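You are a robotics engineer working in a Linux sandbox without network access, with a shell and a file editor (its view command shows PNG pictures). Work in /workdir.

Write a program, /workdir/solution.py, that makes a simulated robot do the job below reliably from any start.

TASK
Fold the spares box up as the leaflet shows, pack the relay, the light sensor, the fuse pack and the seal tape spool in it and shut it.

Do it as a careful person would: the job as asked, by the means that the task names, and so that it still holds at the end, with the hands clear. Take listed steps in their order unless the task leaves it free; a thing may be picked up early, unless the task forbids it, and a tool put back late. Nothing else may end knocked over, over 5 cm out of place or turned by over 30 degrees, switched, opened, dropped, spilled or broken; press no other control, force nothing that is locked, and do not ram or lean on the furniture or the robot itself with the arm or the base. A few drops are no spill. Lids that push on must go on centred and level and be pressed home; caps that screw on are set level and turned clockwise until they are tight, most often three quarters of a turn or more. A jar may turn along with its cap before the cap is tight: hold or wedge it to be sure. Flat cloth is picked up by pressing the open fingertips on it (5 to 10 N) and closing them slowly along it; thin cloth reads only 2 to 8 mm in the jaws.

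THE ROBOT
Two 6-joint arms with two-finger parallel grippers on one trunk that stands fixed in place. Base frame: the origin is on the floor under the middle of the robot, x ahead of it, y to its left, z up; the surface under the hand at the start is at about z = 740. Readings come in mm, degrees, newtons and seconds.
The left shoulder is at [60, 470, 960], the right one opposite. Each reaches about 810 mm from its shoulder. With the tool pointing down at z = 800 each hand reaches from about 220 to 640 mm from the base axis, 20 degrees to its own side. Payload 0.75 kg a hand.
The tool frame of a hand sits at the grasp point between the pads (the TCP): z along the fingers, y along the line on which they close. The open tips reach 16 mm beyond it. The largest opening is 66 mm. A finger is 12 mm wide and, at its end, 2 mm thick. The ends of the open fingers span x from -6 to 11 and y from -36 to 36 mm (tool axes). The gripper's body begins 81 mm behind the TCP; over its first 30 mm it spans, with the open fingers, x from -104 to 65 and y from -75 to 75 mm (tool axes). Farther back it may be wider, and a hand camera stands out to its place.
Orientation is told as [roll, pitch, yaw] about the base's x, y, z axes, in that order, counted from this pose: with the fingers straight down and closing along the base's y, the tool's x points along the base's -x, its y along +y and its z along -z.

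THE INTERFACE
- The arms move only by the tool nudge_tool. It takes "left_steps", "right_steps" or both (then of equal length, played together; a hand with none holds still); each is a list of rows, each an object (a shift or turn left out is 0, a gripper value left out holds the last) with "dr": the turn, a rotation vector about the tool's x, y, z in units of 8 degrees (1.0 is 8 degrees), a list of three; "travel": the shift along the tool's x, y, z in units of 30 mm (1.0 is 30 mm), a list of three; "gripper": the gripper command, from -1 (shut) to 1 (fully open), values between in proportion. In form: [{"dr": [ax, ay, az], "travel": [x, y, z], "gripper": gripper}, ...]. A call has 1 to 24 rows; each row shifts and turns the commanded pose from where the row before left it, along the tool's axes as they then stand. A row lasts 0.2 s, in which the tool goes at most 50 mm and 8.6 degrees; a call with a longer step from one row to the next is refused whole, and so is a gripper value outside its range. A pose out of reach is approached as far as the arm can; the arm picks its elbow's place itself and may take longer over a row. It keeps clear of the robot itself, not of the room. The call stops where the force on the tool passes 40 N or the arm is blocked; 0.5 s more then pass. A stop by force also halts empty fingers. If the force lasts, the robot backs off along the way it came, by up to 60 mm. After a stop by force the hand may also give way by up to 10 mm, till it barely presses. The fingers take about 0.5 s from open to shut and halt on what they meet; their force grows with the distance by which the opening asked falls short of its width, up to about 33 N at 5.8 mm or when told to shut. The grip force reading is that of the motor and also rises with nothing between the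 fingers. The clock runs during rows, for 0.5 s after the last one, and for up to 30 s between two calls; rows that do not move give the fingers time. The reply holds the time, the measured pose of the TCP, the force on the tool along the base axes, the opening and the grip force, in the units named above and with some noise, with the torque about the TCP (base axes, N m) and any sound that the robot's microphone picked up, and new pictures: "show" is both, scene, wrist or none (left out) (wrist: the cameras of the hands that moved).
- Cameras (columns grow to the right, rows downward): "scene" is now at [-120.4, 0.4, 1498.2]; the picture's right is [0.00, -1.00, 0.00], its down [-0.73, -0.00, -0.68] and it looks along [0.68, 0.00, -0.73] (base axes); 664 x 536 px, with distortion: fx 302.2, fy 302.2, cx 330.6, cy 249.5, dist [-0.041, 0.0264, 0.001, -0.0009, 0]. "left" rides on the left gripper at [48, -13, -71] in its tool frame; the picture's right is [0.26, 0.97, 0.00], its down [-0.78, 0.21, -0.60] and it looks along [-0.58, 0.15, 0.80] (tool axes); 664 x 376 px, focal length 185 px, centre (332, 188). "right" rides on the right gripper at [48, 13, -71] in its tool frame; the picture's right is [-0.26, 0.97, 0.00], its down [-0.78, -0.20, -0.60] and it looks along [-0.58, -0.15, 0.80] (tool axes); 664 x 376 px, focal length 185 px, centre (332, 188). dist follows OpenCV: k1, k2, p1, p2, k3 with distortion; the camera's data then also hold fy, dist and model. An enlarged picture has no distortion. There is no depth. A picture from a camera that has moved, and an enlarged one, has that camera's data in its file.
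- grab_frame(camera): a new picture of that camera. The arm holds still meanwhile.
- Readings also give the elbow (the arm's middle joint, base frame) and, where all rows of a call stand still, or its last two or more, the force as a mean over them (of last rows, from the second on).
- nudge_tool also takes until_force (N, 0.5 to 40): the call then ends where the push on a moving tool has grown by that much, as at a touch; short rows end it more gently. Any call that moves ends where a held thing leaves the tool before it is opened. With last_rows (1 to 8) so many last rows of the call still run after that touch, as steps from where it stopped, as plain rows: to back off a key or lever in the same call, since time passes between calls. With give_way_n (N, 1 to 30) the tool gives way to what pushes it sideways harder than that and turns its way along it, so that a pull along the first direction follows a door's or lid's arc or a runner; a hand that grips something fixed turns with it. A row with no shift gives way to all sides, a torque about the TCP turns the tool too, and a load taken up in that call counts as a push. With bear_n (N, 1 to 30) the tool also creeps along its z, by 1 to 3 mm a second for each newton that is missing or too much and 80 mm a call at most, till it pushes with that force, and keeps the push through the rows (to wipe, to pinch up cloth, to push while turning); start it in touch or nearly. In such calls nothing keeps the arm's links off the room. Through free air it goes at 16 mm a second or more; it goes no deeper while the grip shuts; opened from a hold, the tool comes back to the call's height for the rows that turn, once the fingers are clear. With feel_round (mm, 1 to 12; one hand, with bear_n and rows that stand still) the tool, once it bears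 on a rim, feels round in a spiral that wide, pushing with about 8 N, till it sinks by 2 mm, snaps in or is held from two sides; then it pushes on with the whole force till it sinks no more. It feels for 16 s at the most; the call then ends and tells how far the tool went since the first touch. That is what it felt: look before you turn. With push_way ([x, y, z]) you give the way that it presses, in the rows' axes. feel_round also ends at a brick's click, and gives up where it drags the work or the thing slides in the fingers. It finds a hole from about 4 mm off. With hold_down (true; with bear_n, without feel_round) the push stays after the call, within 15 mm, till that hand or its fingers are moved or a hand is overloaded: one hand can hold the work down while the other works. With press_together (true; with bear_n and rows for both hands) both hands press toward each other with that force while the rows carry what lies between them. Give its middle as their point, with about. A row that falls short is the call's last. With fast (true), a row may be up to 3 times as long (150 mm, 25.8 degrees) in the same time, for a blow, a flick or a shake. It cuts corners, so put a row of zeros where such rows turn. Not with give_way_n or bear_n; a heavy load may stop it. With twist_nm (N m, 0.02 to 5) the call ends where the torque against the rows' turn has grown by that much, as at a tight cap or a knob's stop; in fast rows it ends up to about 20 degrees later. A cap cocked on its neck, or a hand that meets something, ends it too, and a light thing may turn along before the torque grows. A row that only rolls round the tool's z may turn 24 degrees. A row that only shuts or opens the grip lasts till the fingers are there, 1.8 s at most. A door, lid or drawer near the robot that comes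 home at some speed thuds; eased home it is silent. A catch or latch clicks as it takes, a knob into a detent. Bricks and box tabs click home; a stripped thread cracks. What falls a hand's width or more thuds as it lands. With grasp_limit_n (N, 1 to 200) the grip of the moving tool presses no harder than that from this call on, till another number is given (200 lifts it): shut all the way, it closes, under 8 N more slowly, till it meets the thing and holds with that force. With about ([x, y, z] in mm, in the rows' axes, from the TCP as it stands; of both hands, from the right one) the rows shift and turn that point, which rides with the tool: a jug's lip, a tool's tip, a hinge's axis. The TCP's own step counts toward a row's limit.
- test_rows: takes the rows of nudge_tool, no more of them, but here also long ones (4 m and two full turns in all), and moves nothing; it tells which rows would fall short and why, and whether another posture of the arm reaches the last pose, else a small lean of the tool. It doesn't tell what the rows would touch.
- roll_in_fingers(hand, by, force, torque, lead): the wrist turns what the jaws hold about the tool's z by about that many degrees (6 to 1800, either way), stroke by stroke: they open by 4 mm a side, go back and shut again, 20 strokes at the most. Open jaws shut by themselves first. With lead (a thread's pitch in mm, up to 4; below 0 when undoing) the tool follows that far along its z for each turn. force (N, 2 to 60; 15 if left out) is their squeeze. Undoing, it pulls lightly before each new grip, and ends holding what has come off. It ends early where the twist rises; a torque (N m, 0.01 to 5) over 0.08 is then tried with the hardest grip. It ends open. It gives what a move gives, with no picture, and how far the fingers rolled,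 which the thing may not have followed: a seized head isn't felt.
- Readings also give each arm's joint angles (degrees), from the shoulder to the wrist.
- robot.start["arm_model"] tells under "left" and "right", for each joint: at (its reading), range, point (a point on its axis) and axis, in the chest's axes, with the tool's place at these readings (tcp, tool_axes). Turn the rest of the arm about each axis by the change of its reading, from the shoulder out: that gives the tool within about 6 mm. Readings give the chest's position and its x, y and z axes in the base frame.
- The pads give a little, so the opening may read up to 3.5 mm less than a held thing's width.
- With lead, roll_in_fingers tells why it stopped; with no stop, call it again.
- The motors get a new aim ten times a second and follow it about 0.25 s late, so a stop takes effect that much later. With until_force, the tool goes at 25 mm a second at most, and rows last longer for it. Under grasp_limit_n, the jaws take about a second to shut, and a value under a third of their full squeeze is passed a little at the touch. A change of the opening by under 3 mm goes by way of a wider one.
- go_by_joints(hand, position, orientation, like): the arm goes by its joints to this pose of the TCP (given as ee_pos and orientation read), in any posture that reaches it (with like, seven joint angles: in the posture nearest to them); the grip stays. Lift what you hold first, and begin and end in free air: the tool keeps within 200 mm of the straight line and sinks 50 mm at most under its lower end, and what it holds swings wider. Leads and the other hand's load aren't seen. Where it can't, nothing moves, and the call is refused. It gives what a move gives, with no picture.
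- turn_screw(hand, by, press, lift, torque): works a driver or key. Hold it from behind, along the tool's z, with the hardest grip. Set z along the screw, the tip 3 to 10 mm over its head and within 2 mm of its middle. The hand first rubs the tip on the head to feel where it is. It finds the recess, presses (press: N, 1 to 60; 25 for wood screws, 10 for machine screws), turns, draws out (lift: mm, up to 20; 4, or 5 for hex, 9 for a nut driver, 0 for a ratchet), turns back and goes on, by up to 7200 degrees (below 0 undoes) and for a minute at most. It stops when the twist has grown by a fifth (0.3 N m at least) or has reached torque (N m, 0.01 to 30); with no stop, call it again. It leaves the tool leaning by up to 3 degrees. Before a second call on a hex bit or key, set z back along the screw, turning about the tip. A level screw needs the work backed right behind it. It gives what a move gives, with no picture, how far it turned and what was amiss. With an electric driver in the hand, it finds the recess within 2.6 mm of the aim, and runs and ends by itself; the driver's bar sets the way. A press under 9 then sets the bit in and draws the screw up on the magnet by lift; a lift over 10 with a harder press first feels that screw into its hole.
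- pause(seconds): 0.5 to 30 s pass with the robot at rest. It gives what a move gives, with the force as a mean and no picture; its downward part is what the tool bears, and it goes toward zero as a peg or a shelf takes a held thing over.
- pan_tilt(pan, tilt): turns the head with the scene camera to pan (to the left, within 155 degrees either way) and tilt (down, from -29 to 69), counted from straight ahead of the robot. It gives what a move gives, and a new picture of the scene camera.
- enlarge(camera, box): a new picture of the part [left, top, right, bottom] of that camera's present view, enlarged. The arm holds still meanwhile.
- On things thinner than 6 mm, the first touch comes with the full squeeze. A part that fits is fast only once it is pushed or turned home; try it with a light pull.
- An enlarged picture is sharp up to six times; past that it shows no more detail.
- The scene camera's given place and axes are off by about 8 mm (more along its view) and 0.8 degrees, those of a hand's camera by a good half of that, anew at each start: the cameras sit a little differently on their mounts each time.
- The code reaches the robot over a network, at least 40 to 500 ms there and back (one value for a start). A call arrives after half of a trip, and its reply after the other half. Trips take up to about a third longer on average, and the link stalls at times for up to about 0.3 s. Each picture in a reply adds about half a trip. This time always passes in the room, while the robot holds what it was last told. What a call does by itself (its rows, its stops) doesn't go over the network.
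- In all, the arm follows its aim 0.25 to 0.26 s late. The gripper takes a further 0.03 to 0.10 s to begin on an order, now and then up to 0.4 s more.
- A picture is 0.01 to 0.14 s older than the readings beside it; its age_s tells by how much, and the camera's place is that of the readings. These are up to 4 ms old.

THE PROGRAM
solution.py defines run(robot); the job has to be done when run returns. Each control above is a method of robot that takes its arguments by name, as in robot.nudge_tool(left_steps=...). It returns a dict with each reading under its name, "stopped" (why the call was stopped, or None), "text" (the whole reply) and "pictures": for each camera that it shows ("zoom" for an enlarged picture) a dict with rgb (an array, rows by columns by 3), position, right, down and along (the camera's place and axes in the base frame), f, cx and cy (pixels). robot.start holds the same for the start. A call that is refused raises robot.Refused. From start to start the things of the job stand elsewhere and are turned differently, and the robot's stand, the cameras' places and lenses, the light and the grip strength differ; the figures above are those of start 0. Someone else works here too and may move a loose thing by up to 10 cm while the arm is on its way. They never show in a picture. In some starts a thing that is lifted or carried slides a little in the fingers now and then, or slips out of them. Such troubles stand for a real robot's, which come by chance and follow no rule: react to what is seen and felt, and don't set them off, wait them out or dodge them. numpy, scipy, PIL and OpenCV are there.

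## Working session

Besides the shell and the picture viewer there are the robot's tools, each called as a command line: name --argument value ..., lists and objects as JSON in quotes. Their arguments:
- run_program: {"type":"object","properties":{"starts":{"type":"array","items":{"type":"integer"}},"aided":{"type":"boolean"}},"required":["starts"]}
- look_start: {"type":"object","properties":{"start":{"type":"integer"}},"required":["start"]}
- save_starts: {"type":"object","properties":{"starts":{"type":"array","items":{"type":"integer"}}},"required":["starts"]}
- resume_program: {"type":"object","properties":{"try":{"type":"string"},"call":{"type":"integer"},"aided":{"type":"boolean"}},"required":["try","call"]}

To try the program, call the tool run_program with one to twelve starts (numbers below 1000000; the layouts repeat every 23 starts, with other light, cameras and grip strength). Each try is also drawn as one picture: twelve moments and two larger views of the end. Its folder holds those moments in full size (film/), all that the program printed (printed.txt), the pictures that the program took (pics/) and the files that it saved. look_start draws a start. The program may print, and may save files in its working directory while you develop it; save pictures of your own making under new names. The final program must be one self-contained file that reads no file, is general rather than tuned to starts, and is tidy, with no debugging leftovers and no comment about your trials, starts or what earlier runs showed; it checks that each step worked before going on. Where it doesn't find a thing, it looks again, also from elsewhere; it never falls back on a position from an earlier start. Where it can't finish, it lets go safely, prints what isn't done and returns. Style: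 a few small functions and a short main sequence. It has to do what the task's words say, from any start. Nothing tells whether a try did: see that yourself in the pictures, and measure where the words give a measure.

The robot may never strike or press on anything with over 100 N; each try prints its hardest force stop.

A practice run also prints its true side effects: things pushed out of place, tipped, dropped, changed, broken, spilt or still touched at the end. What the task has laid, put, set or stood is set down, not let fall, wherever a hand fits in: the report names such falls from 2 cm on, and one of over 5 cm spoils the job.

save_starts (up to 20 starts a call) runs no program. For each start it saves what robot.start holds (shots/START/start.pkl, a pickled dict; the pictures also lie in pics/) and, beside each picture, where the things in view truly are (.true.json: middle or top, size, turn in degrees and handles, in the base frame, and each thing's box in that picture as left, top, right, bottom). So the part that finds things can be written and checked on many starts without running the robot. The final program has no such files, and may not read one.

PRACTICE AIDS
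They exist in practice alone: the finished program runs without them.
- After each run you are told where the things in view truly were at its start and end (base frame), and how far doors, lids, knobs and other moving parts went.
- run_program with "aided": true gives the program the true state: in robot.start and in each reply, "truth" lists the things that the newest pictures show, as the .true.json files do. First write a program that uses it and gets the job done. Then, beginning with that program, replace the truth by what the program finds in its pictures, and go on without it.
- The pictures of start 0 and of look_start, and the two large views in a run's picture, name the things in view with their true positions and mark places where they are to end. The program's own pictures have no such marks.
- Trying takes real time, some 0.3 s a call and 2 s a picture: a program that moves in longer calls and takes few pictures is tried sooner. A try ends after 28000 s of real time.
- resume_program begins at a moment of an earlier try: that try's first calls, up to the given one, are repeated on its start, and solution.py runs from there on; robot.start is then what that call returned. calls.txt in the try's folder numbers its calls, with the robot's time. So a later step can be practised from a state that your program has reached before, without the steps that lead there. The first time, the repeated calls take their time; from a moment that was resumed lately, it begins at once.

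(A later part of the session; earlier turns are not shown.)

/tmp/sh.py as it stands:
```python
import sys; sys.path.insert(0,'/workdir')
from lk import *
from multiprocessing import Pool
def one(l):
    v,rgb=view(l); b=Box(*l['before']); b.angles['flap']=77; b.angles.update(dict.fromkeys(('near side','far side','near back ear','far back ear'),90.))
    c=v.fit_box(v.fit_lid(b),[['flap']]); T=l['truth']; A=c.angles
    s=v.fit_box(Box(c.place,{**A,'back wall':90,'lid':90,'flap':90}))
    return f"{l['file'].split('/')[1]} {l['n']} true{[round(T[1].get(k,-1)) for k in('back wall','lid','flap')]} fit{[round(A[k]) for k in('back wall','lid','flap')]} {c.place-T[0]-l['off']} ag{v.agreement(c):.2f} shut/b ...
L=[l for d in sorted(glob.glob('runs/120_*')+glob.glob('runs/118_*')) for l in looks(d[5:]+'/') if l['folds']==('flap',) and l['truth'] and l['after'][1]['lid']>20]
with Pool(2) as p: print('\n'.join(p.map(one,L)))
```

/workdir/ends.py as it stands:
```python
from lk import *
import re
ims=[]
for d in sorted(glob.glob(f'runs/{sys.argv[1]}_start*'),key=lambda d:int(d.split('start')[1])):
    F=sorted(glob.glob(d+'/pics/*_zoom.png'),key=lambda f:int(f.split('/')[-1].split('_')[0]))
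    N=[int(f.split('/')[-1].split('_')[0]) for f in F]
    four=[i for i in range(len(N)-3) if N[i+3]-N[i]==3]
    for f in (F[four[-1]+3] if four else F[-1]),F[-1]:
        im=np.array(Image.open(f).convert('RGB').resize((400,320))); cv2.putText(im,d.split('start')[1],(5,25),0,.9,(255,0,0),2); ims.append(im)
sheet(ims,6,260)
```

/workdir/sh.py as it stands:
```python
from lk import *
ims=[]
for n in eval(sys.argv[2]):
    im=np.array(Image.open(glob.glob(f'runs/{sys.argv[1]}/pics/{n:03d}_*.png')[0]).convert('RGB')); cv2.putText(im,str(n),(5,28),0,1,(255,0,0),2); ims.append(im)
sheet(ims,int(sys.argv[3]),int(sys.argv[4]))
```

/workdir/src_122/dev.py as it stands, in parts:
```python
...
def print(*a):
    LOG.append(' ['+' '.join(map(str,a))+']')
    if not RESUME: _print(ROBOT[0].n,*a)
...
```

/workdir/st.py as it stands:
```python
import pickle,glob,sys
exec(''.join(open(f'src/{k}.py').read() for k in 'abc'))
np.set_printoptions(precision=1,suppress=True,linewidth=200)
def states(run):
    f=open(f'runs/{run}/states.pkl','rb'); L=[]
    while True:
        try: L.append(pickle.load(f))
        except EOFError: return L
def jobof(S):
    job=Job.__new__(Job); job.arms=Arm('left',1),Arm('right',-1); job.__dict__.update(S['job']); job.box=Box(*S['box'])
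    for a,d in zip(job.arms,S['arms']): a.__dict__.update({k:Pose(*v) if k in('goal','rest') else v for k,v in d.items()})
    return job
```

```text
truly, at the start (base frame, mm): spares box middle [448.0, 21.0, 741.0], turned -159.0 degrees; relay middle [523.0, 423.0, 750.0], turned 92.0 degrees; spares box inside top [448.0, 19.0, 743.0], turned -159.0 degrees; light sensor middle [561.0, 229.0, 749.0], turned 103.0 degrees; fuse pack middle [667.0, -216.0, 749.0], turned 149.0 degrees; seal tape spool middle [640.0, -307.0, 748.0], turned 106.0 degrees; spares box inner wall middle [393.0, 161.0, 741.0], turned to 0.0 degrees (shut 90.0, open 0.0); spares box wall top middle [403.0, 136.0, 741.0], turned to -0.0 degrees (shut 90.0, open 0.0); spares box front wall middle [413.0, 110.0, 741.0], turned to -0.0 degrees (shut 90.0, open 0.0); spares box right front ear middle [309.0, 71.0, 741.0], turned to -0.0 degrees (shut 90.0, open 0.0); spares box left front ear middle [515.0, 152.0, 741.0], turned to -0.0 degrees (shut 90.0, open 0.0); spares box right side middle [345.0, -19.0, 741.0], turned to 0.0 degrees (shut 90.0, open 0.0); spares box left side middle [551.0, 61.0, 741.0], turned to 0.0 degrees (shut 90.0, open 0.0); spares box back wall middle [483.0, -68.0, 741.0], turned to -0.0 degrees (shut 90.0, open 0.0); spares box right back ear middle [380.0, -108.0, 741.0], turned to 0.0 degrees (shut 90.0, open 0.0); spares box left back ear middle [585.0, -27.0, 741.0], turned to 0.0 degrees (shut 90.0, open 0.0)
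truly, at the end (base frame, mm): spares box middle [421.0, 1.0, 741.0], turned -180.0 degrees; spares box inside top [421.0, -1.0, 743.0], turned -180.0 degrees; light sensor middle [465.0, 20.0, 752.0], turned 93.0 degrees; fuse pack middle [381.0, 8.0, 752.0], turned -90.0 degrees; seal tape spool middle [431.0, -34.0, 751.0], turned -161.0 degrees; spares box wall top middle [420.0, 69.0, 789.0], turned to 91.2 degrees (shut 90.0, open 0.0); spares box right back ear middle [361.0, -67.0, 766.0], turned to 90.5 degrees (shut 90.0, open 0.0); spares box front wall middle [420.0, 73.0, 766.0], turned to 89.4 degrees (shut 90.0, open 0.0); spares box back wall middle [421.0, -72.0, 766.0], turned to 87.4 degrees (shut 90.0, open 0.0); spares box lid flap middle [420.0, 61.0, 770.0], turned to 87.2 degrees (shut 90.0, open 0.0); spares box inner wall middle [420.0, 66.0, 766.0], turned to 88.0 degrees (shut 90.0, open 0.0); spares box lid middle [421.0, -6.0, 790.0], turned to 92.4 degrees (shut 90.0, open 0.0); spares box left back ear middle [481.0, -67.0, 766.0], turned to 90.5 degrees (shut 90.0, open 0.0); spares box right lid wing middle [340.0, -4.0, 772.0], turned to 94.0 degrees (shut 90.0, open 0.0); spares box right side middle [334.0, 0.0, 766.0], turned to 89.7 degrees (shut 90.0, open 0.0)
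truly, parts that move: spares box inner wall turns from 90 (shut) to 0 (open) degrees: 0 at the start, 0 to 109.4 on the way, 88 at the end; spares box wall top turns from 90 (shut) to 0 (open) degrees: -0 at the start, -0 to 97.5 on the way, 91.2 at the end; spares box front wall turns from 90 (shut) to 0 (open) degrees: -0 at the start, -0.1 to 91.3 on the way, 89.4 at the end; spares box right front ear turns from 90 (shut) to 0 (open) degrees: -0 at the start, -73.8 to 163.4 on the way, 89.6 at the end; spares box left front ear turns from 90 (shut) to 0 (open) degrees: -0 at the start, -53.8 to 163.5 on the way, 89.6 at the end; spares box right side turns from 90 (shut) to 0 (open) degrees: 0 at the start, 0 to 159.9 on the way, 89.7 at the end; spares box left side turns from 90 (shut) to 0 (open) degrees: 0 at the start, 0 to 154.2 on the way, 89.6 at the end; spares box back wall turns from 90 (shut) to 0 (open) degrees: -0 at the start, -1.2 to 90.5 on the way, 87.4 at the end
The box is folded, packed and shut.

start 3009: the program ran to its end; ended at 1244 s after 583 calls; force stops 0; side effects: none; picture: runs/122_start3009/film.png
truly, at the start (base frame, mm): spares box middle [421.0, 35.0, 741.0], turned 173.0 degrees; relay middle [395.0, 363.0, 750.0], turned -28.0 degrees; spares box inside top [421.0, 33.0, 743.0], turned 173.0 degrees; light sensor middle [548.0, 375.0, 749.0], turned -155.0 degrees; fuse pack middle [286.0, -350.0, 749.0], turned 38.0 degrees; seal tape spool middle [447.0, -420.0, 748.0], turned -107.0 degrees; spares box lid middle [399.0, -150.0, 741.0], turned to -0.0 degrees (shut 90.0, open 0.0); spares box lid flap middle [389.0, -236.0, 741.0], turned to 0.0 degrees (shut 90.0, open 0.0); spares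 box left lid wing middle [498.0, -165.0, 741.0], turned to 0.0 degrees (shut 90.0, open 0.0); spares box right lid wing middle [299.0, -141.0, 741.0], turned to 0.0 degrees (shut 90.0, open 0.0); spares box back wall middle [410.0, -60.0, 741.0], turned to -0.0 degrees (shut 90.0, open 0.0); spares box right front ear middle [323.0, 144.0, 741.0], turned to -0.0 degrees (shut 90.0, open 0.0); spares box right side middle [311.0, 48.0, 741.0], turned to 0.0 degrees (shut 90.0, open 0.0); spares box left back ear middle [520.0, -73.0, 741.0], turned to 0.0 degrees (shut 90.0, open 0.0); spares box front wall middle [433.0, 130.0, 741.0], turned to -0.0 degrees (shut 90.0, open 0.0); spares box wall top middle [436.0, 157.0, 741.0], turned to -0.0 degrees (shut 90.0, open 0.0)
truly, at the end (base frame, mm): spares box middle [421.0, 13.0, 741.0], turned 180.0 degrees; spares box inside top [421.0, 11.0, 743.0], turned 180.0 degrees; light sensor middle [463.0, 36.0, 752.0], turned 89.0 degrees; spares box wall top middle [422.0, 81.0, 789.0], turned to 92.0 degrees (shut 90.0, open 0.0); spares box front wall middle [422.0, 85.0, 766.0], turned to 89.4 degrees (shut 90.0, open 0.0); spares box lid flap middle [422.0, 73.0, 770.0], turned to 87.3 degrees (shut 90.0, open 0.0); spares box right back ear middle [361.0, -55.0, 766.0], turned to 90.5 degrees (shut 90.0, open 0.0); spares box inner wall middle [422.0, 78.0, 766.0], turned to 87.1 degrees (shut 90.0, open 0.0); spares box back wall middle [421.0, -60.0, 766.0], turned to 87.4 degrees (shut 90.0, open 0.0); spares box lid middle [421.0, 6.0, 790.0], turned to 92.3 degrees (shut 90.0, open 0.0); spares box right lid wing middle [340.0, 9.0, 772.0], turned to 93.0 degrees (shut 90.0, open 0.0); spares box right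 side middle [335.0, 14.0, 766.0], turned to 89.7 degrees (shut 90.0, open 0.0)
truly, parts that move: spares box lid turns from 90 (shut) to 0 (open) degrees: -0 at the start, -5.9 to 92.7 on the way, 92.3 at the end; spares box lid flap turns from 90 (shut) to 0 (open) degrees: 0 at the start, -27.2 to 135.3 on the way, 87.3 at the end; spares box left lid wing turns from 90 (shut) to 0 (open) degrees: 0 at the start, -0.1 to 155.7 on the way, 93 at the end; spares box right lid wing turns from 90 (shut) to 0 (open) degrees: 0 at the start, 0 to 157.8 on the way, 93 at the end; spares box back wall turns from 90 (shut) to 0 (open) degrees: -0 at the start, -0.8 to 90.7 on the way, 87.4 at the end; spares box right front ear turns from 90 (shut) to 0 (open) degrees: -0 at the start, -72.2 to 168.2 on the way, 89.6 at the end; spares box right side turns from 90 (shut) to 0 (open) degrees: 0 at the start, 0 to 160.1 on the way, 89.7 at the end; spares box left back ear turns from 90 (shut) to 0 (open) degrees: 0 at the start, -60.7 to 163 on the way, 93.8 at the end
The box is folded, packed and shut.

start 3010: the program ran to its end; ended at 1144 s after 582 calls; force stops 0; side effects: none; picture: runs/122_start3010/film.png
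truly, at the start (base frame, mm): spares box middle [363.0, -19.0, 741.0], turned -146.0 degrees; relay middle [586.0, 224.0, 750.0], turned -136.0 degrees; spares box inside top [364.0, -20.0, 743.0], turned -146.0 degrees; light sensor middle [315.0, 260.0, 749.0], turned -32.0 degrees; fuse pack middle [319.0, -283.0, 749.0], turned -98.0 degrees; seal tape spool middle [363.0, -432.0, 748.0], turned -159.0 degrees; spares box wall top middle [295.0, 84.0, 741.0], turned to -0.0 degrees (shut 90.0, open 0.0); spares box front wall middle [310.0, 61.0, 741.0], turned to -0.0 degrees (shut 90.0, open 0.0); spares box inner wall middle [280.0, 107.0, 741.0], turned to 0.0 degrees (shut 90.0, open 0.0); spares box left front ear middle [401.0, 124.0, 741.0], turned to -0.0 degrees (shut 90.0, open 0.0); spares box left side middle [456.0, 43.0, 741.0], turned to 0.0 degrees (shut 90.0, open 0.0); spares box right front ear middle [217.0, 1.0, 741.0], turned to -0.0 degrees (shut 90.0, open 0.0); spares box right lid wing middle [385.0, -232.0, 741.0], turned to 0.0 degrees (shut 90.0, open 0.0); spares box right back ear middle [324.0, -159.0, 741.0], turned to 0.0 degrees (shut 90.0, open 0.0); spares box lid middle [466.0, -174.0, 741.0], turned to -0.0 degrees (shut 90.0, open 0.0); spares box back wall middle [416.0, -98.0, 741.0], turned to -0.0 degrees (shut 90.0, open 0.0)
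truly, at the end (base frame, mm): spares box middle [428.0, 11.0, 741.0], turned 180.0 degrees; spares box inside top [428.0, 9.0, 743.0], turned 180.0 degrees; light sensor middle [473.0, 21.0, 752.0], turned -91.0 degrees; spares box wall top middle [428.0, 79.0, 789.0], turned to 93.5 degrees (shut 90.0, open 0.0); spares box front wall middle [428.0, 83.0, 766.0], turned to 89.4 degrees (shut 90.0, open 0.0); spares box right back ear middle [368.0, -57.0, 766.0], turned to 90.9 degrees (shut 90.0, open 0.0); spares box lid flap middle [428.0, 71.0, 770.0], turned to 87.2 degrees (shut 90.0, open 0.0); spares box inner wall middle [428.0, 76.0, 765.0], turned to 85.6 degrees (shut 90.0, open 0.0); spares box back wall middle [427.0, -62.0, 766.0], turned to 87.5 degrees (shut 90.0, open 0.0); spares box lid middle [428.0, 4.0, 790.0], turned to 92.4 degrees (shut 90.0, open 0.0); spares box right lid wing middle [347.0, 7.0, 771.0], turned to 93.7 degrees (shut 90.0, open 0.0); spares box right side middle [341.0, 11.0, 766.0], turned to 89.8 degrees (shut 90.0, open 0.0)
truly, parts that move: spares box wall top turns from 90 (shut) to 0 (open) degrees: -0 at the start, -0 to 98.8 on the way, 93.5 at the end; spares box front wall turns from 90 (shut) to 0 (open) degrees: -0 at the start, -0 to 91.2 on the way, 89.4 at the end; spares box inner wall turns from 90 (shut) to 0 (open) degrees: 0 at the start, 0 to 109.8 on the way, 85.6 at the end; spares box left front ear turns from 90 (shut) to 0 (open) degrees: -0 at the start, -73.1 to 165.8 on the way, 89.6 at the end; spares box left side turns from 90 (shut) to 0 (open) degrees: 0 at the start, 0 to 160.3 on the way, 90.7 at the end; spares box right front ear turns from 90 (shut) to 0 (open) degrees: -0 at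 the start, -65.5 to 166.1 on the way, 89.6 at the end; spares box right lid wing turns from 90 (shut) to 0 (open) degrees: 0 at the start, 0 to 158.3 on the way, 93.7 at the end; spares box right back ear turns from 90 (shut) to 0 (open) degrees: 0 at the start, -66 to 167.8 on the way, 90.9 at the end
The box is folded, packed and shut.

start 3011: the program ran to its end; ended at 1045 s after 597 calls; force stops 0; side effects: none; picture: runs/122_start3011/film.png
truly, at the start (base frame, mm): spares box middle [416.0, -3.0, 741.0], turned 156.0 degrees; relay middle [547.0, 228.0, 750.0], turned 33.0 degrees; spares box inside top [415.0, -5.0, 743.0], turned 156.0 degrees; light sensor middle [306.0, 336.0, 749.0], turned 66.0 degrees; fuse pack middle [644.0, -418.0, 749.0], turned 104.0 degrees; seal tape spool middle [379.0, -393.0, 748.0], turned -83.0 degrees; spares box right front ear middle [355.0, 131.0, 741.0], turned to -0.0 degrees (shut 90.0, open 0.0); spares box right side middle [315.0, 42.0, 741.0], turned to 0.0 degrees (shut 90.0, open 0.0); spares box front wall middle [455.0, 84.0, 741.0], turned to -0.0 degrees (shut 90.0, open 0.0); spares box wall top middle [466.0, 109.0, 741.0], turned to -0.0 degrees (shut 90.0, open 0.0); spares box inner wall middle [477.0, 134.0, 741.0], turned to 0.0 degrees (shut 90.0, open 0.0); spares box right back ear middle [276.0, -45.0, 741.0], turned to 0.0 degrees (shut 90.0, open 0.0); spares box lid middle [340.0, -173.0, 741.0], turned to 0.0 degrees (shut 90.0, open 0.0); spares box right lid wing middle [247.0, -135.0, 741.0], turned to 0.0 degrees (shut 90.0, open 0.0); spares box back wall middle [377.0, -91.0, 741.0], turned to -0.0 degrees (shut 90.0, open 0.0); spares box lid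 flap middle [304.0, -252.0, 741.0], turned to 0.0 degrees (shut 90.0, open 0.0)
truly, at the end (base frame, mm): spares box middle [413.0, 5.0, 741.0], turned 180.0 degrees; spares box inside top [413.0, 4.0, 743.0], turned 180.0 degrees; light sensor middle [458.0, 25.0, 752.0], turned 92.0 degrees; fuse pack middle [374.0, 11.0, 752.0], turned -92.0 degrees; seal tape spool middle [421.0, -27.0, 751.0], turned -52.0 degrees; spares box wall top middle [414.0, 74.0, 790.0], turned to 90.4 degrees (shut 90.0, open 0.0); spares box front wall middle [414.0, 77.0, 766.0], turned to 89.4 degrees (shut 90.0, open 0.0); spares box right back ear middle [353.0, -62.0, 766.0], turned to 90.7 degrees (shut 90.0, open 0.0); spares box lid flap middle [414.0, 66.0, 770.0], turned to 87.2 degrees (shut 90.0, open 0.0); spares box inner wall middle [414.0, 70.0, 766.0], turned to 88.7 degrees (shut 90.0, open 0.0); spares box back wall middle [413.0, -67.0, 766.0], turned to 87.5 degrees (shut 90.0, open 0.0); spares box lid middle [413.0, -2.0, 790.0], turned to 92.4 degrees (shut 90.0, open 0.0); spares box right lid wing middle [333.0, 2.0, 772.0], turned to 94.1 degrees (shut 90.0, open 0.0); spares box right side middle [327.0, 6.0, 766.0], turned to 89.7 degrees (shut 90.0, open 0.0)
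truly, parts that move: spares box right front ear turns from 90 (shut) to 0 (open) degrees: -0 at the start, -71.5 to 163.3 on the way, 89.6 at the end; spares box right side turns from 90 (shut) to 0 (open) degrees: 0 at the start, 0 to 160 on the way, 89.7 at the end; spares box front wall turns from 90 (shut) to 0 (open) degrees: -0 at the start, -0 to 91.3 on the way, 89.4 at the end; spares box wall top turns from 90 (shut) to 0 (open) degrees: -0 at the start, -0 to 97.3 on the way, 90.4 at the end; spares box inner wall turns from 90 (shut) to 0 (open) degrees: 0 at the start, 0 to 110.2 on the way, 88.7 at the end; spares box right back ear turns from 90 (shut) to 0 (open) degrees: 0 at the start, -75.9 to 166.4 on the way, 90.7 at the end; spares box lid turns from 90 (shut) to 0 (open) degrees: 0 at the start, -8.2 to 92.6 on the way, 92.4 at the end; spares box right lid wing turns from 90 (shut) to 0 (open) degrees: 0 at the start, 0 to 158.2 on the way, 94.1 at the end
packing the relay: the jaws have missed it
packing the relay: not yet
packing the fuse pack: stopped in row 9 (right hand): the held thing left the tool; the commanded pose is now the measured one
packing the fuse pack: not yet
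The box is folded, packed and shut.

start 3012: the program ran to its end; ended at 1086 s after 599 calls; force stops 0; side effects: none; picture: runs/122_start3012/film.png
truly, at the start (base frame, mm): spares box middle [461.0, -82.0, 741.0], turned 148.0 degrees; relay middle [606.0, 236.0, 750.0], turned 106.0 degrees; spares box inside top [460.0, -83.0, 743.0], turned 148.0 degrees; light sensor middle [671.0, 304.0, 749.0], turned 165.0 degrees; fuse pack middle [657.0, -235.0, 749.0], turned -101.0 degrees; seal tape spool middle [465.0, -413.0, 748.0], turned -128.0 degrees; spares box lid middle [362.0, -240.0, 741.0], turned to -0.0 degrees (shut 90.0, open 0.0); spares box back wall middle [410.0, -163.0, 741.0], turned to -0.0 degrees (shut 90.0, open 0.0); spares box right lid wing middle [275.0, -189.0, 741.0], turned to 0.0 degrees (shut 90.0, open 0.0); spares box right back ear middle [317.0, -104.0, 741.0], turned to 0.0 degrees (shut 90.0, open 0.0); spares box lid flap middle [316.0, -312.0, 741.0], turned to 0.0 degrees (shut 90.0, open 0.0); spares box left lid wing middle [445.0, -295.0, 741.0], turned to 0.0 degrees (shut 90.0, open 0.0); spares box left back ear middle [504.0, -221.0, 741.0], turned to 0.0 degrees (shut 90.0, open 0.0); spares box right side middle [367.0, -23.0, 741.0], turned to 0.0 degrees (shut 90.0, open 0.0); spares box left side middle [555.0, -141.0, 741.0], turned to 0.0 degrees (shut 90.0, open 0.0); spares box front wall middle [512.0, -1.0, 741.0], turned to -0.0 degrees (shut 90.0, open 0.0)
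truly, at the end (base frame, mm): spares box middle [432.0, 3.0, 741.0], turned 180.0 degrees; spares box inside top [432.0, 1.0, 743.0], turned 180.0 degrees; light sensor middle [475.0, 24.0, 752.0], turned 88.0 degrees; spares box wall top middle [432.0, 71.0, 790.0], turned to 90.0 degrees (shut 90.0, open 0.0); spares box right back ear middle [371.0, -65.0, 766.0], turned to 90.9 degrees (shut 90.0, open 0.0); spares box front wall middle [432.0, 74.0, 766.0], turned to 89.4 degrees (shut 90.0, open 0.0); spares box lid flap middle [432.0, 63.0, 771.0], turned to 87.4 degrees (shut 90.0, open 0.0); spares box inner wall middle [432.0, 67.0, 766.0], turned to 89.1 degrees (shut 90.0, open 0.0); spares box back wall middle [431.0, -70.0, 766.0], turned to 87.5 degrees (shut 90.0, open 0.0); spares box lid middle [431.0, -5.0, 790.0], turned to 92.2 degrees (shut 90.0, open 0.0); spares box right lid wing middle [351.0, -1.0, 772.0], turned to 93.9 degrees (shut 90.0, open 0.0); spares box right side middle [345.0, 3.0, 766.0], turned to 89.7 degrees (shut 90.0, open 0.0)
truly, parts that move: spares box lid turns from 90 (shut) to 0 (open) degrees: -0 at the start, -12.4 to 93 on the way, 92.2 at the end; spares box back wall turns from 90 (shut) to 0 (open) degrees: -0 at the start, -1 to 90.5 on the way, 87.5 at the end; spares box right lid wing turns from 90 (shut) to 0 (open) degrees: 0 at the start, 0 to 157.7 on the way, 93.9 at the end; spares box right back ear turns from 90 (shut) to 0 (open) degrees: 0 at the start, -76.5 to 168.7 on the way, 90.9 at the end; spares box lid flap turns from 90 (shut) to 0 (open) degrees: 0 at the start, -29 to 135 on the way, 87.4 at the end; spares box left lid wing turns from 90 (shut) to 0 (open) degrees: 0 at the start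, -1.2 to 157.2 on the way, 93.8 at the end; spares box left back ear turns from 90 (shut) to 0 (open) degrees: 0 at the start, -54.5 to 161.4 on the way, 90.8 at the end; spares box right side turns from 90 (shut) to 0 (open) degrees: 0 at the start, 0 to 160.2 on the way, 89.7 at the end
The box is folded, packed and shut.

start 3031: the program ran to its end; ended at 1152 s after 587 calls; force stops 0; side effects: none; picture: runs/122_start3031/film.png
truly, at the start (base frame, mm): spares box middle [378.0, -135.0, 741.0], turned 34.0 degrees; relay middle [360.0, 236.0, 750.0], turned 7.0 degrees; spares box inside top [377.0, -134.0, 743.0], turned 34.0 degrees; light sensor middle [615.0, 314.0, 749.0], turned 77.0 degrees; fuse pack middle [635.0, -327.0, 749.0], turned 28.0 degrees; seal tape spool middle [370.0, -454.0, 748.0], turned 42.0 degrees; spares box left front ear middle [341.0, -278.0, 741.0], turned to -0.0 degrees (shut 90.0, open 0.0); spares box front wall middle [432.0, -214.0, 741.0], turned to -0.0 degrees (shut 90.0, open 0.0); spares box left side middle [286.0, -197.0, 741.0], turned to 0.0 degrees (shut 90.0, open 0.0); spares box wall top middle [447.0, -237.0, 741.0], turned to -0.0 degrees (shut 90.0, open 0.0); spares box inner wall middle [462.0, -259.0, 741.0], turned to -0.0 degrees (shut 90.0, open 0.0); spares box lid middle [274.0, 19.0, 741.0], turned to -0.0 degrees (shut 90.0, open 0.0); spares box lid flap middle [225.0, 90.0, 741.0], turned to 0.0 degrees (shut 90.0, open 0.0); spares box right lid wing middle [355.0, 78.0, 741.0], turned to 0.0 degrees (shut 90.0, open 0.0); spares box left back ear middle [233.0, -118.0, 741.0], turned to 0.0 degrees (shut 90.0, open 0.0); spares box right front ear middle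 [524.0, -154.0, 741.0], turned to -0.0 degrees (shut 90.0, open 0.0)
truly, at the end (base frame, mm): spares box middle [426.0, -8.0, 741.0], turned 1.0 degrees; relay middle [421.0, -23.0, 753.0], turned 81.0 degrees; spares box inside top [426.0, -6.0, 743.0], turned 1.0 degrees; light sensor middle [384.0, -13.0, 752.0], turned 91.0 degrees; fuse pack middle [466.0, -24.0, 752.0], turned 89.0 degrees; seal tape spool middle [420.0, 28.0, 751.0], turned 74.0 degrees; spares box wall top middle [427.0, -76.0, 789.0], turned to 91.6 degrees (shut 90.0, open 0.0); spares box left back ear middle [366.0, 59.0, 766.0], turned to 91.4 degrees (shut 90.0, open 0.0); spares box front wall middle [427.0, -79.0, 766.0], turned to 89.4 degrees (shut 90.0, open 0.0); spares box lid flap middle [427.0, -68.0, 770.0], turned to 87.3 degrees (shut 90.0, open 0.0); spares box inner wall middle [427.0, -72.0, 766.0], turned to 87.5 degrees (shut 90.0, open 0.0); spares box back wall middle [425.0, 65.0, 766.0], turned to 87.5 degrees (shut 90.0, open 0.0); spares box lid middle [426.0, -1.0, 790.0], turned to 92.3 degrees (shut 90.0, open 0.0); spares box left lid wing middle [345.0, -4.0, 772.0], turned to 93.6 degrees (shut 90.0, open 0.0); spares box right back ear middle [485.0, 61.0, 766.0], turned to 91.3 degrees (shut 90.0, open 0.0); spares box left side middle [339.0, -9.0, 766.0], turned to 89.7 degrees (shut 90.0, open 0.0)
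truly, parts that move: spares box left front ear turns from 90 (shut) to 0 (open) degrees: -0 at the start, -74.5 to 165.1 on the way, 89.6 at the end; spares box front wall turns from 90 (shut) to 0 (open) degrees: -0 at the start, -0 to 91.3 on the way, 89.4 at the end; spares box left side turns from 90 (shut) to 0 (open) degrees: 0 at the start, 0 to 160.6 on the way, 89.7 at the end; spares box wall top turns from 90 (shut) to 0 (open) degrees: -0 at the start, -0 to 97.2 on the way, 91.6 at the end; spares box inner wall turns from 90 (shut) to 0 (open) degrees: -0 at the start, -0 to 109.3 on the way, 87.5 at the end; spares box lid turns from 90 (shut) to 0 (open) degrees: -0 at the start, -8.3 to 92.4 on the way, 92.3 at the end; spares box lid flap turns from 90 (shut) to 0 (open) degrees: 0 at the start, -23.6 to 134.9 on the way, 87.3 at the end; spares box right lid wing turns from 90 (shut) to 0 (open) degrees: 0 at the start, -0.2 to 157.6 on the way, 92.9 at the end
The box is folded, packed and shut.
```

```bash
cd /workdir && python3 ends.py 122 && python3 /tmp/st.py 122
```

```text
multiprocessing.pool.RemoteTraceback: 
"""
Traceback (most recent call last):
  File "/tmp/st.py", line 10, in one
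    i=max(i for i in range(len(N)-3) if N[i+3]-N[i]==3); A={k:90. for k in PANELS}; A.update(floor=0,lid=0,flap=77); A['back wall']=35
ValueError: max() iterable argument is empty
"""

The above exception was the direct cause of the following exception:

Traceback (most recent call last):
  File "/tmp/st.py", line 17, in <module>
    with Pool(2) as P: print('\n'.join(P.map(one,[d for d in sorted(glob.glob(f'runs/{sys.argv[1]}_*')) if '3008' not in d])))
                                       ~~~~~^^^^^^^^^^^^^^^^^^^^^^^^^^^^^^^^^^^^^^^^^^^^^^^^^^^^^^^^^^^^^^^^^^^^^^^^^^^^^^^^
ValueError: max() iterable argument is empty
```

View /workdir/pics/m.png

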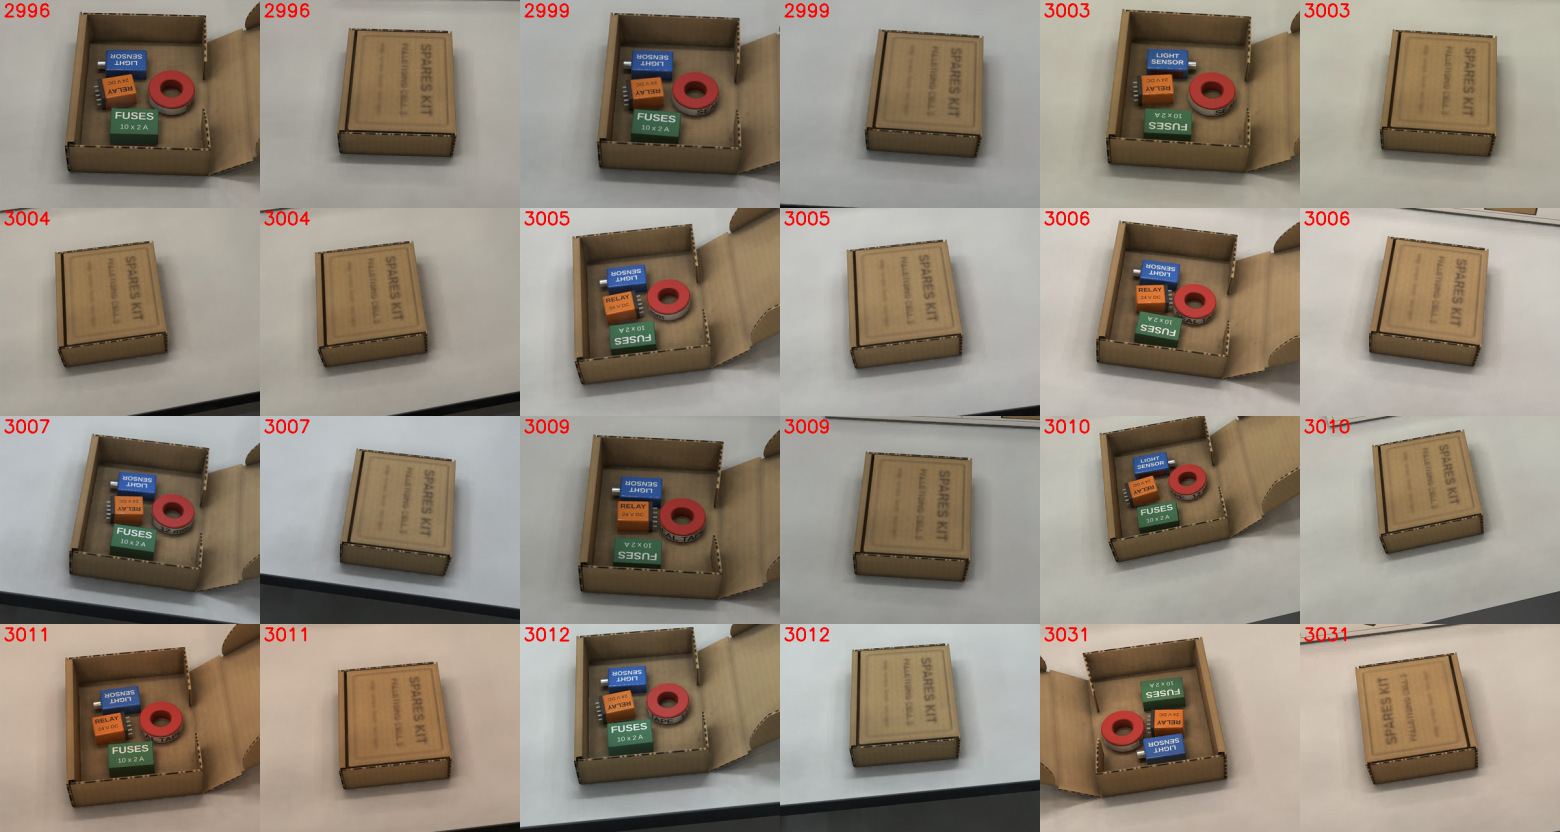

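```bash
cd /workdir && ls runs/122_start3004/pics | grep png | sort -n | tail -22 | tr '\n' ' '; echo; tail -62 runs/122_start3004/calls.txt | cut -c1-110 | head -24; grep -n "left the tool" runs/122_start3011/calls.txt | cut -c1-250
```

```text
545_zoom.png 546_zoom.png 549_zoom.png 556_zoom.png 558_zoom.png 562_zoom.png 563_zoom.png 583_zoom.png 584_zoom.png 587_zoom.png 594_zoom.png 595_zoom.png 597_zoom.png 598_zoom.png 599_zoom.png 601_zoom.png 617_zoom.png 630_zoom.png 631_zoom.png 634_zoom.png 639_zoom.png 640_zoom.png 
520 1021.4 s nudge_tool
521 1022.8 s nudge_tool
522 1025.1 s nudge_tool
523 1028.7 s nudge_tool
524 1030.2 s go_by_joints
525 1032.5 s go_by_joints
526 1032.8 s enlarge
527 1034.6 s enlarge
528 1037.1 s go_by_joints
529 1038.9 s nudge_tool
530 1039.2 s enlarge
531 1041.6 s nudge_tool
532 1043.4 s nudge_tool
533 1046.1 s nudge_tool
534 1048.7 s nudge_tool
535 1050.6 s nudge_tool
536 1052.6 s go_by_joints
537 1052.9 s enlarge
538 1053.5 s enlarge
539 1054.0 s enlarge
540 1054.6 s enlarge
541 1055.1 s enlarge
542 1057.8 s go_by_joints
543 1058.1 s enlarge
```

View /workdir/runs/122_start3004/film.png

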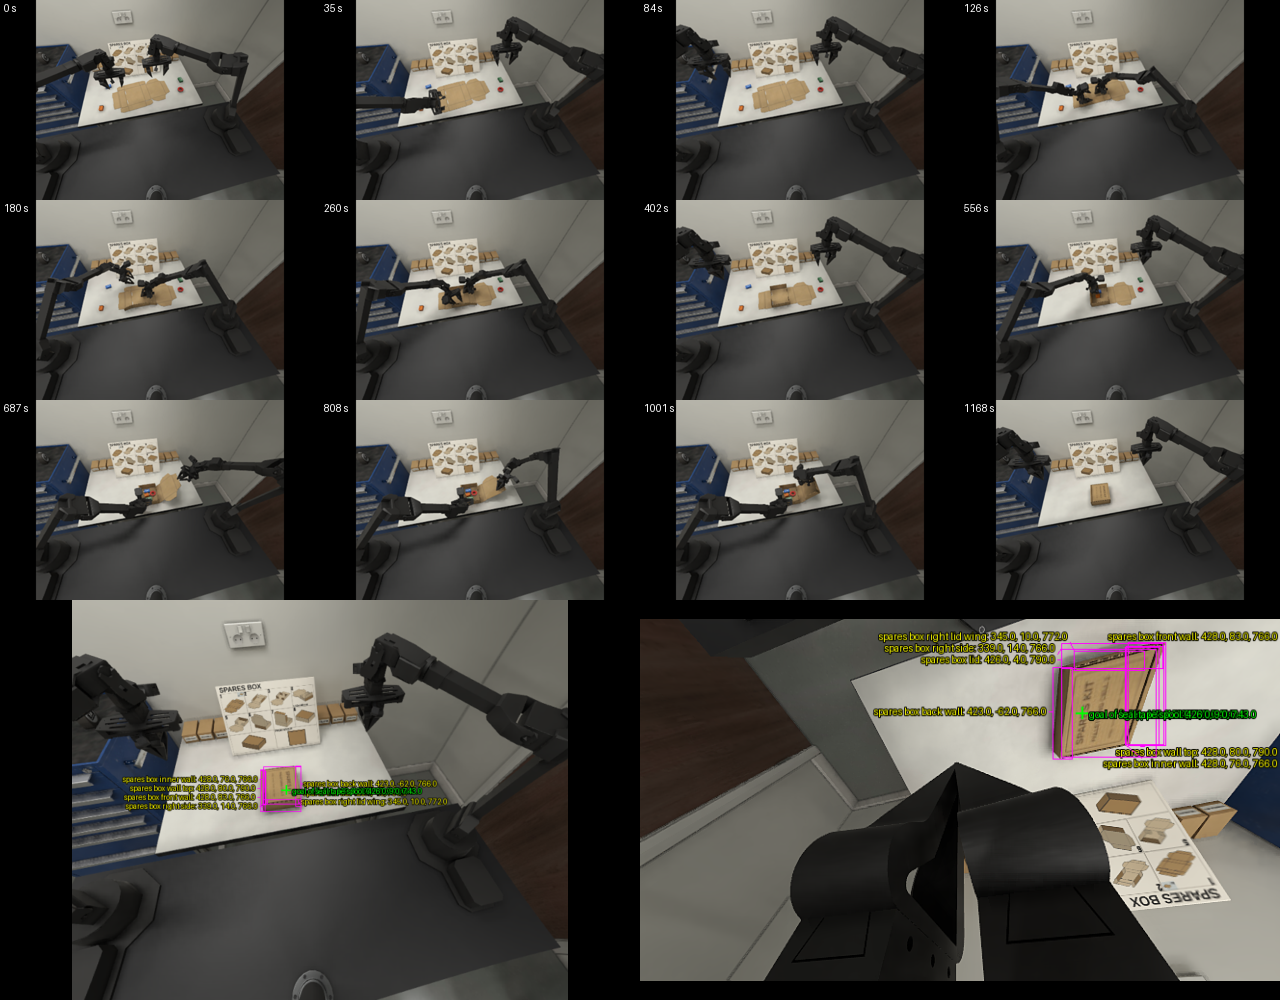

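```bash
cd /workdir && sed -i 's/if N\[i+3\]-N\[i\]==3)/if N[i+3]-N[i]==3+("3004" in d))/' /tmp/st.py && python3 /tmp/st.py 122; python3 - <<'E'
import glob
for s in (3011,):
    F=sorted(glob.glob(f'runs/122_start{s}/pics/*.png'),key=lambda f:int(f.split('/')[-1].split('_')[0]))
    print([f.split('/')[-1][:-4] for f in F if 340<int(f.split('/')[-1].split('_')[0])<470])
E
python3 sh.py 122_start3004 "[599,640]" 2 400
```

```text
['341_zoom', '342_zoom', '346_left', '352_zoom', '357_zoom', '358_zoom', '359_zoom', '363_right', '372_zoom', '373_zoom', '374_zoom', '378_right', '383_zoom', '389_zoom', '390_zoom', '391_zoom', '395_right', '400_zoom', '405_zoom', '406_zoom', '410_zoom', '417_zoom', '419_zoom', '423_zoom', '424_zoom', '444_zoom', '445_zoom', '448_zoom', '452_zoom', '453_zoom']multiprocessing.pool.RemoteTraceback: 
"""
Traceback (most recent call last):
  File "/tmp/st.py", line 13, in one
    p=v.find(sp); m=b.spot(p); u,w,_=(m+sp.shape@turn(UP,p[2]).T@b.axes).T; o+=f' {m[0]*-s:.0f},{m[1]:.0f} j{np.max([abs(u)-75,-48-w,w-72]):.0f}|'
                    ~~~~~~^^^
  File "<string>", line 456, in spot
TypeError: 'NoneType' object is not subscriptable
"""

The above exception was the direct cause of the following exception:

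Traceback (most recent call last):
  File "/tmp/st.py", line 17, in <module>
    with Pool(2) as P: print('\n'.join(P.map(one,[d for d in sorted(glob.glob(f'runs/{sys.argv[1]}_*')) if '3008' not in d])))
                                       ~~~~~^^^^^^^^^^^^^^^^^^^^^^^^^^^^^^^^^^^^^^^^^^^^^^^^^^^^^^^^^^^^^^^^^^^^^^^^^^^^^^^^
TypeError: 'NoneType' object is not subscriptable
```

View /workdir/pics/m.png

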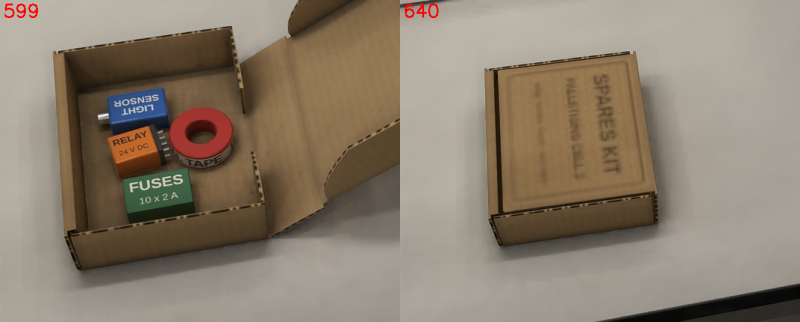

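```bash
cd /workdir && sed -i "s/if '3008' not in d/if '3004' not in d/" /tmp/st.py && python3 /tmp/st.py 122; python3 sh.py 122_start3011 "[359,363,374,378]" 2 520
```

```text
2996 -9,-25 j-3| -48,-19 j-6| 35,-7 j-16| -9,31 j-16| 181/136 180/130
2999 -8,-28 j-1| -50,-25 j-1| 36,-16 j-6| -10,24 j-23| 181/137 178/81
3003 -9,-28 j-1| -47,-20 j-5| 38,-14 j-9| -7,31 j-16| 181/139 180/136
3005 -5,-26 j-4| -46,-15 j-10| 40,-13 j-10| -8,31 j-16| 179/68 178/68
3006 -7,-23 j-6| -46,-16 j-8| 36,-8 j-14| -7,29 j-18| 179/69 179/68
3007 -9,-17 j-12| -48,-11 j-10| 36,-6 j-17| -11,35 j-12| 180/135 178/71
3009 -9,-24 j-6| -45,-18 j-7| 38,-17 j-6| -7,29 j-18| 180/135 178/78
3010 -10,-27 j-1| -49,-14 j-10| 38,-14 j-8| -8,30 j-17| 178/75 178/75
3011 -7,-29 j-1| -47,-13 j-12| 37,-6 j-17| -9,32 j-15| 178/75 178/77
3012 -7,-27 j-2| -47,-16 j-9| 36,-15 j-7| -5,31 j-16| 179/67 180/134
3031 -2,-18 j-11| -39,-8 j-17| 43,-17 j-6| -5,36 j-11| 181/140 178/90
```

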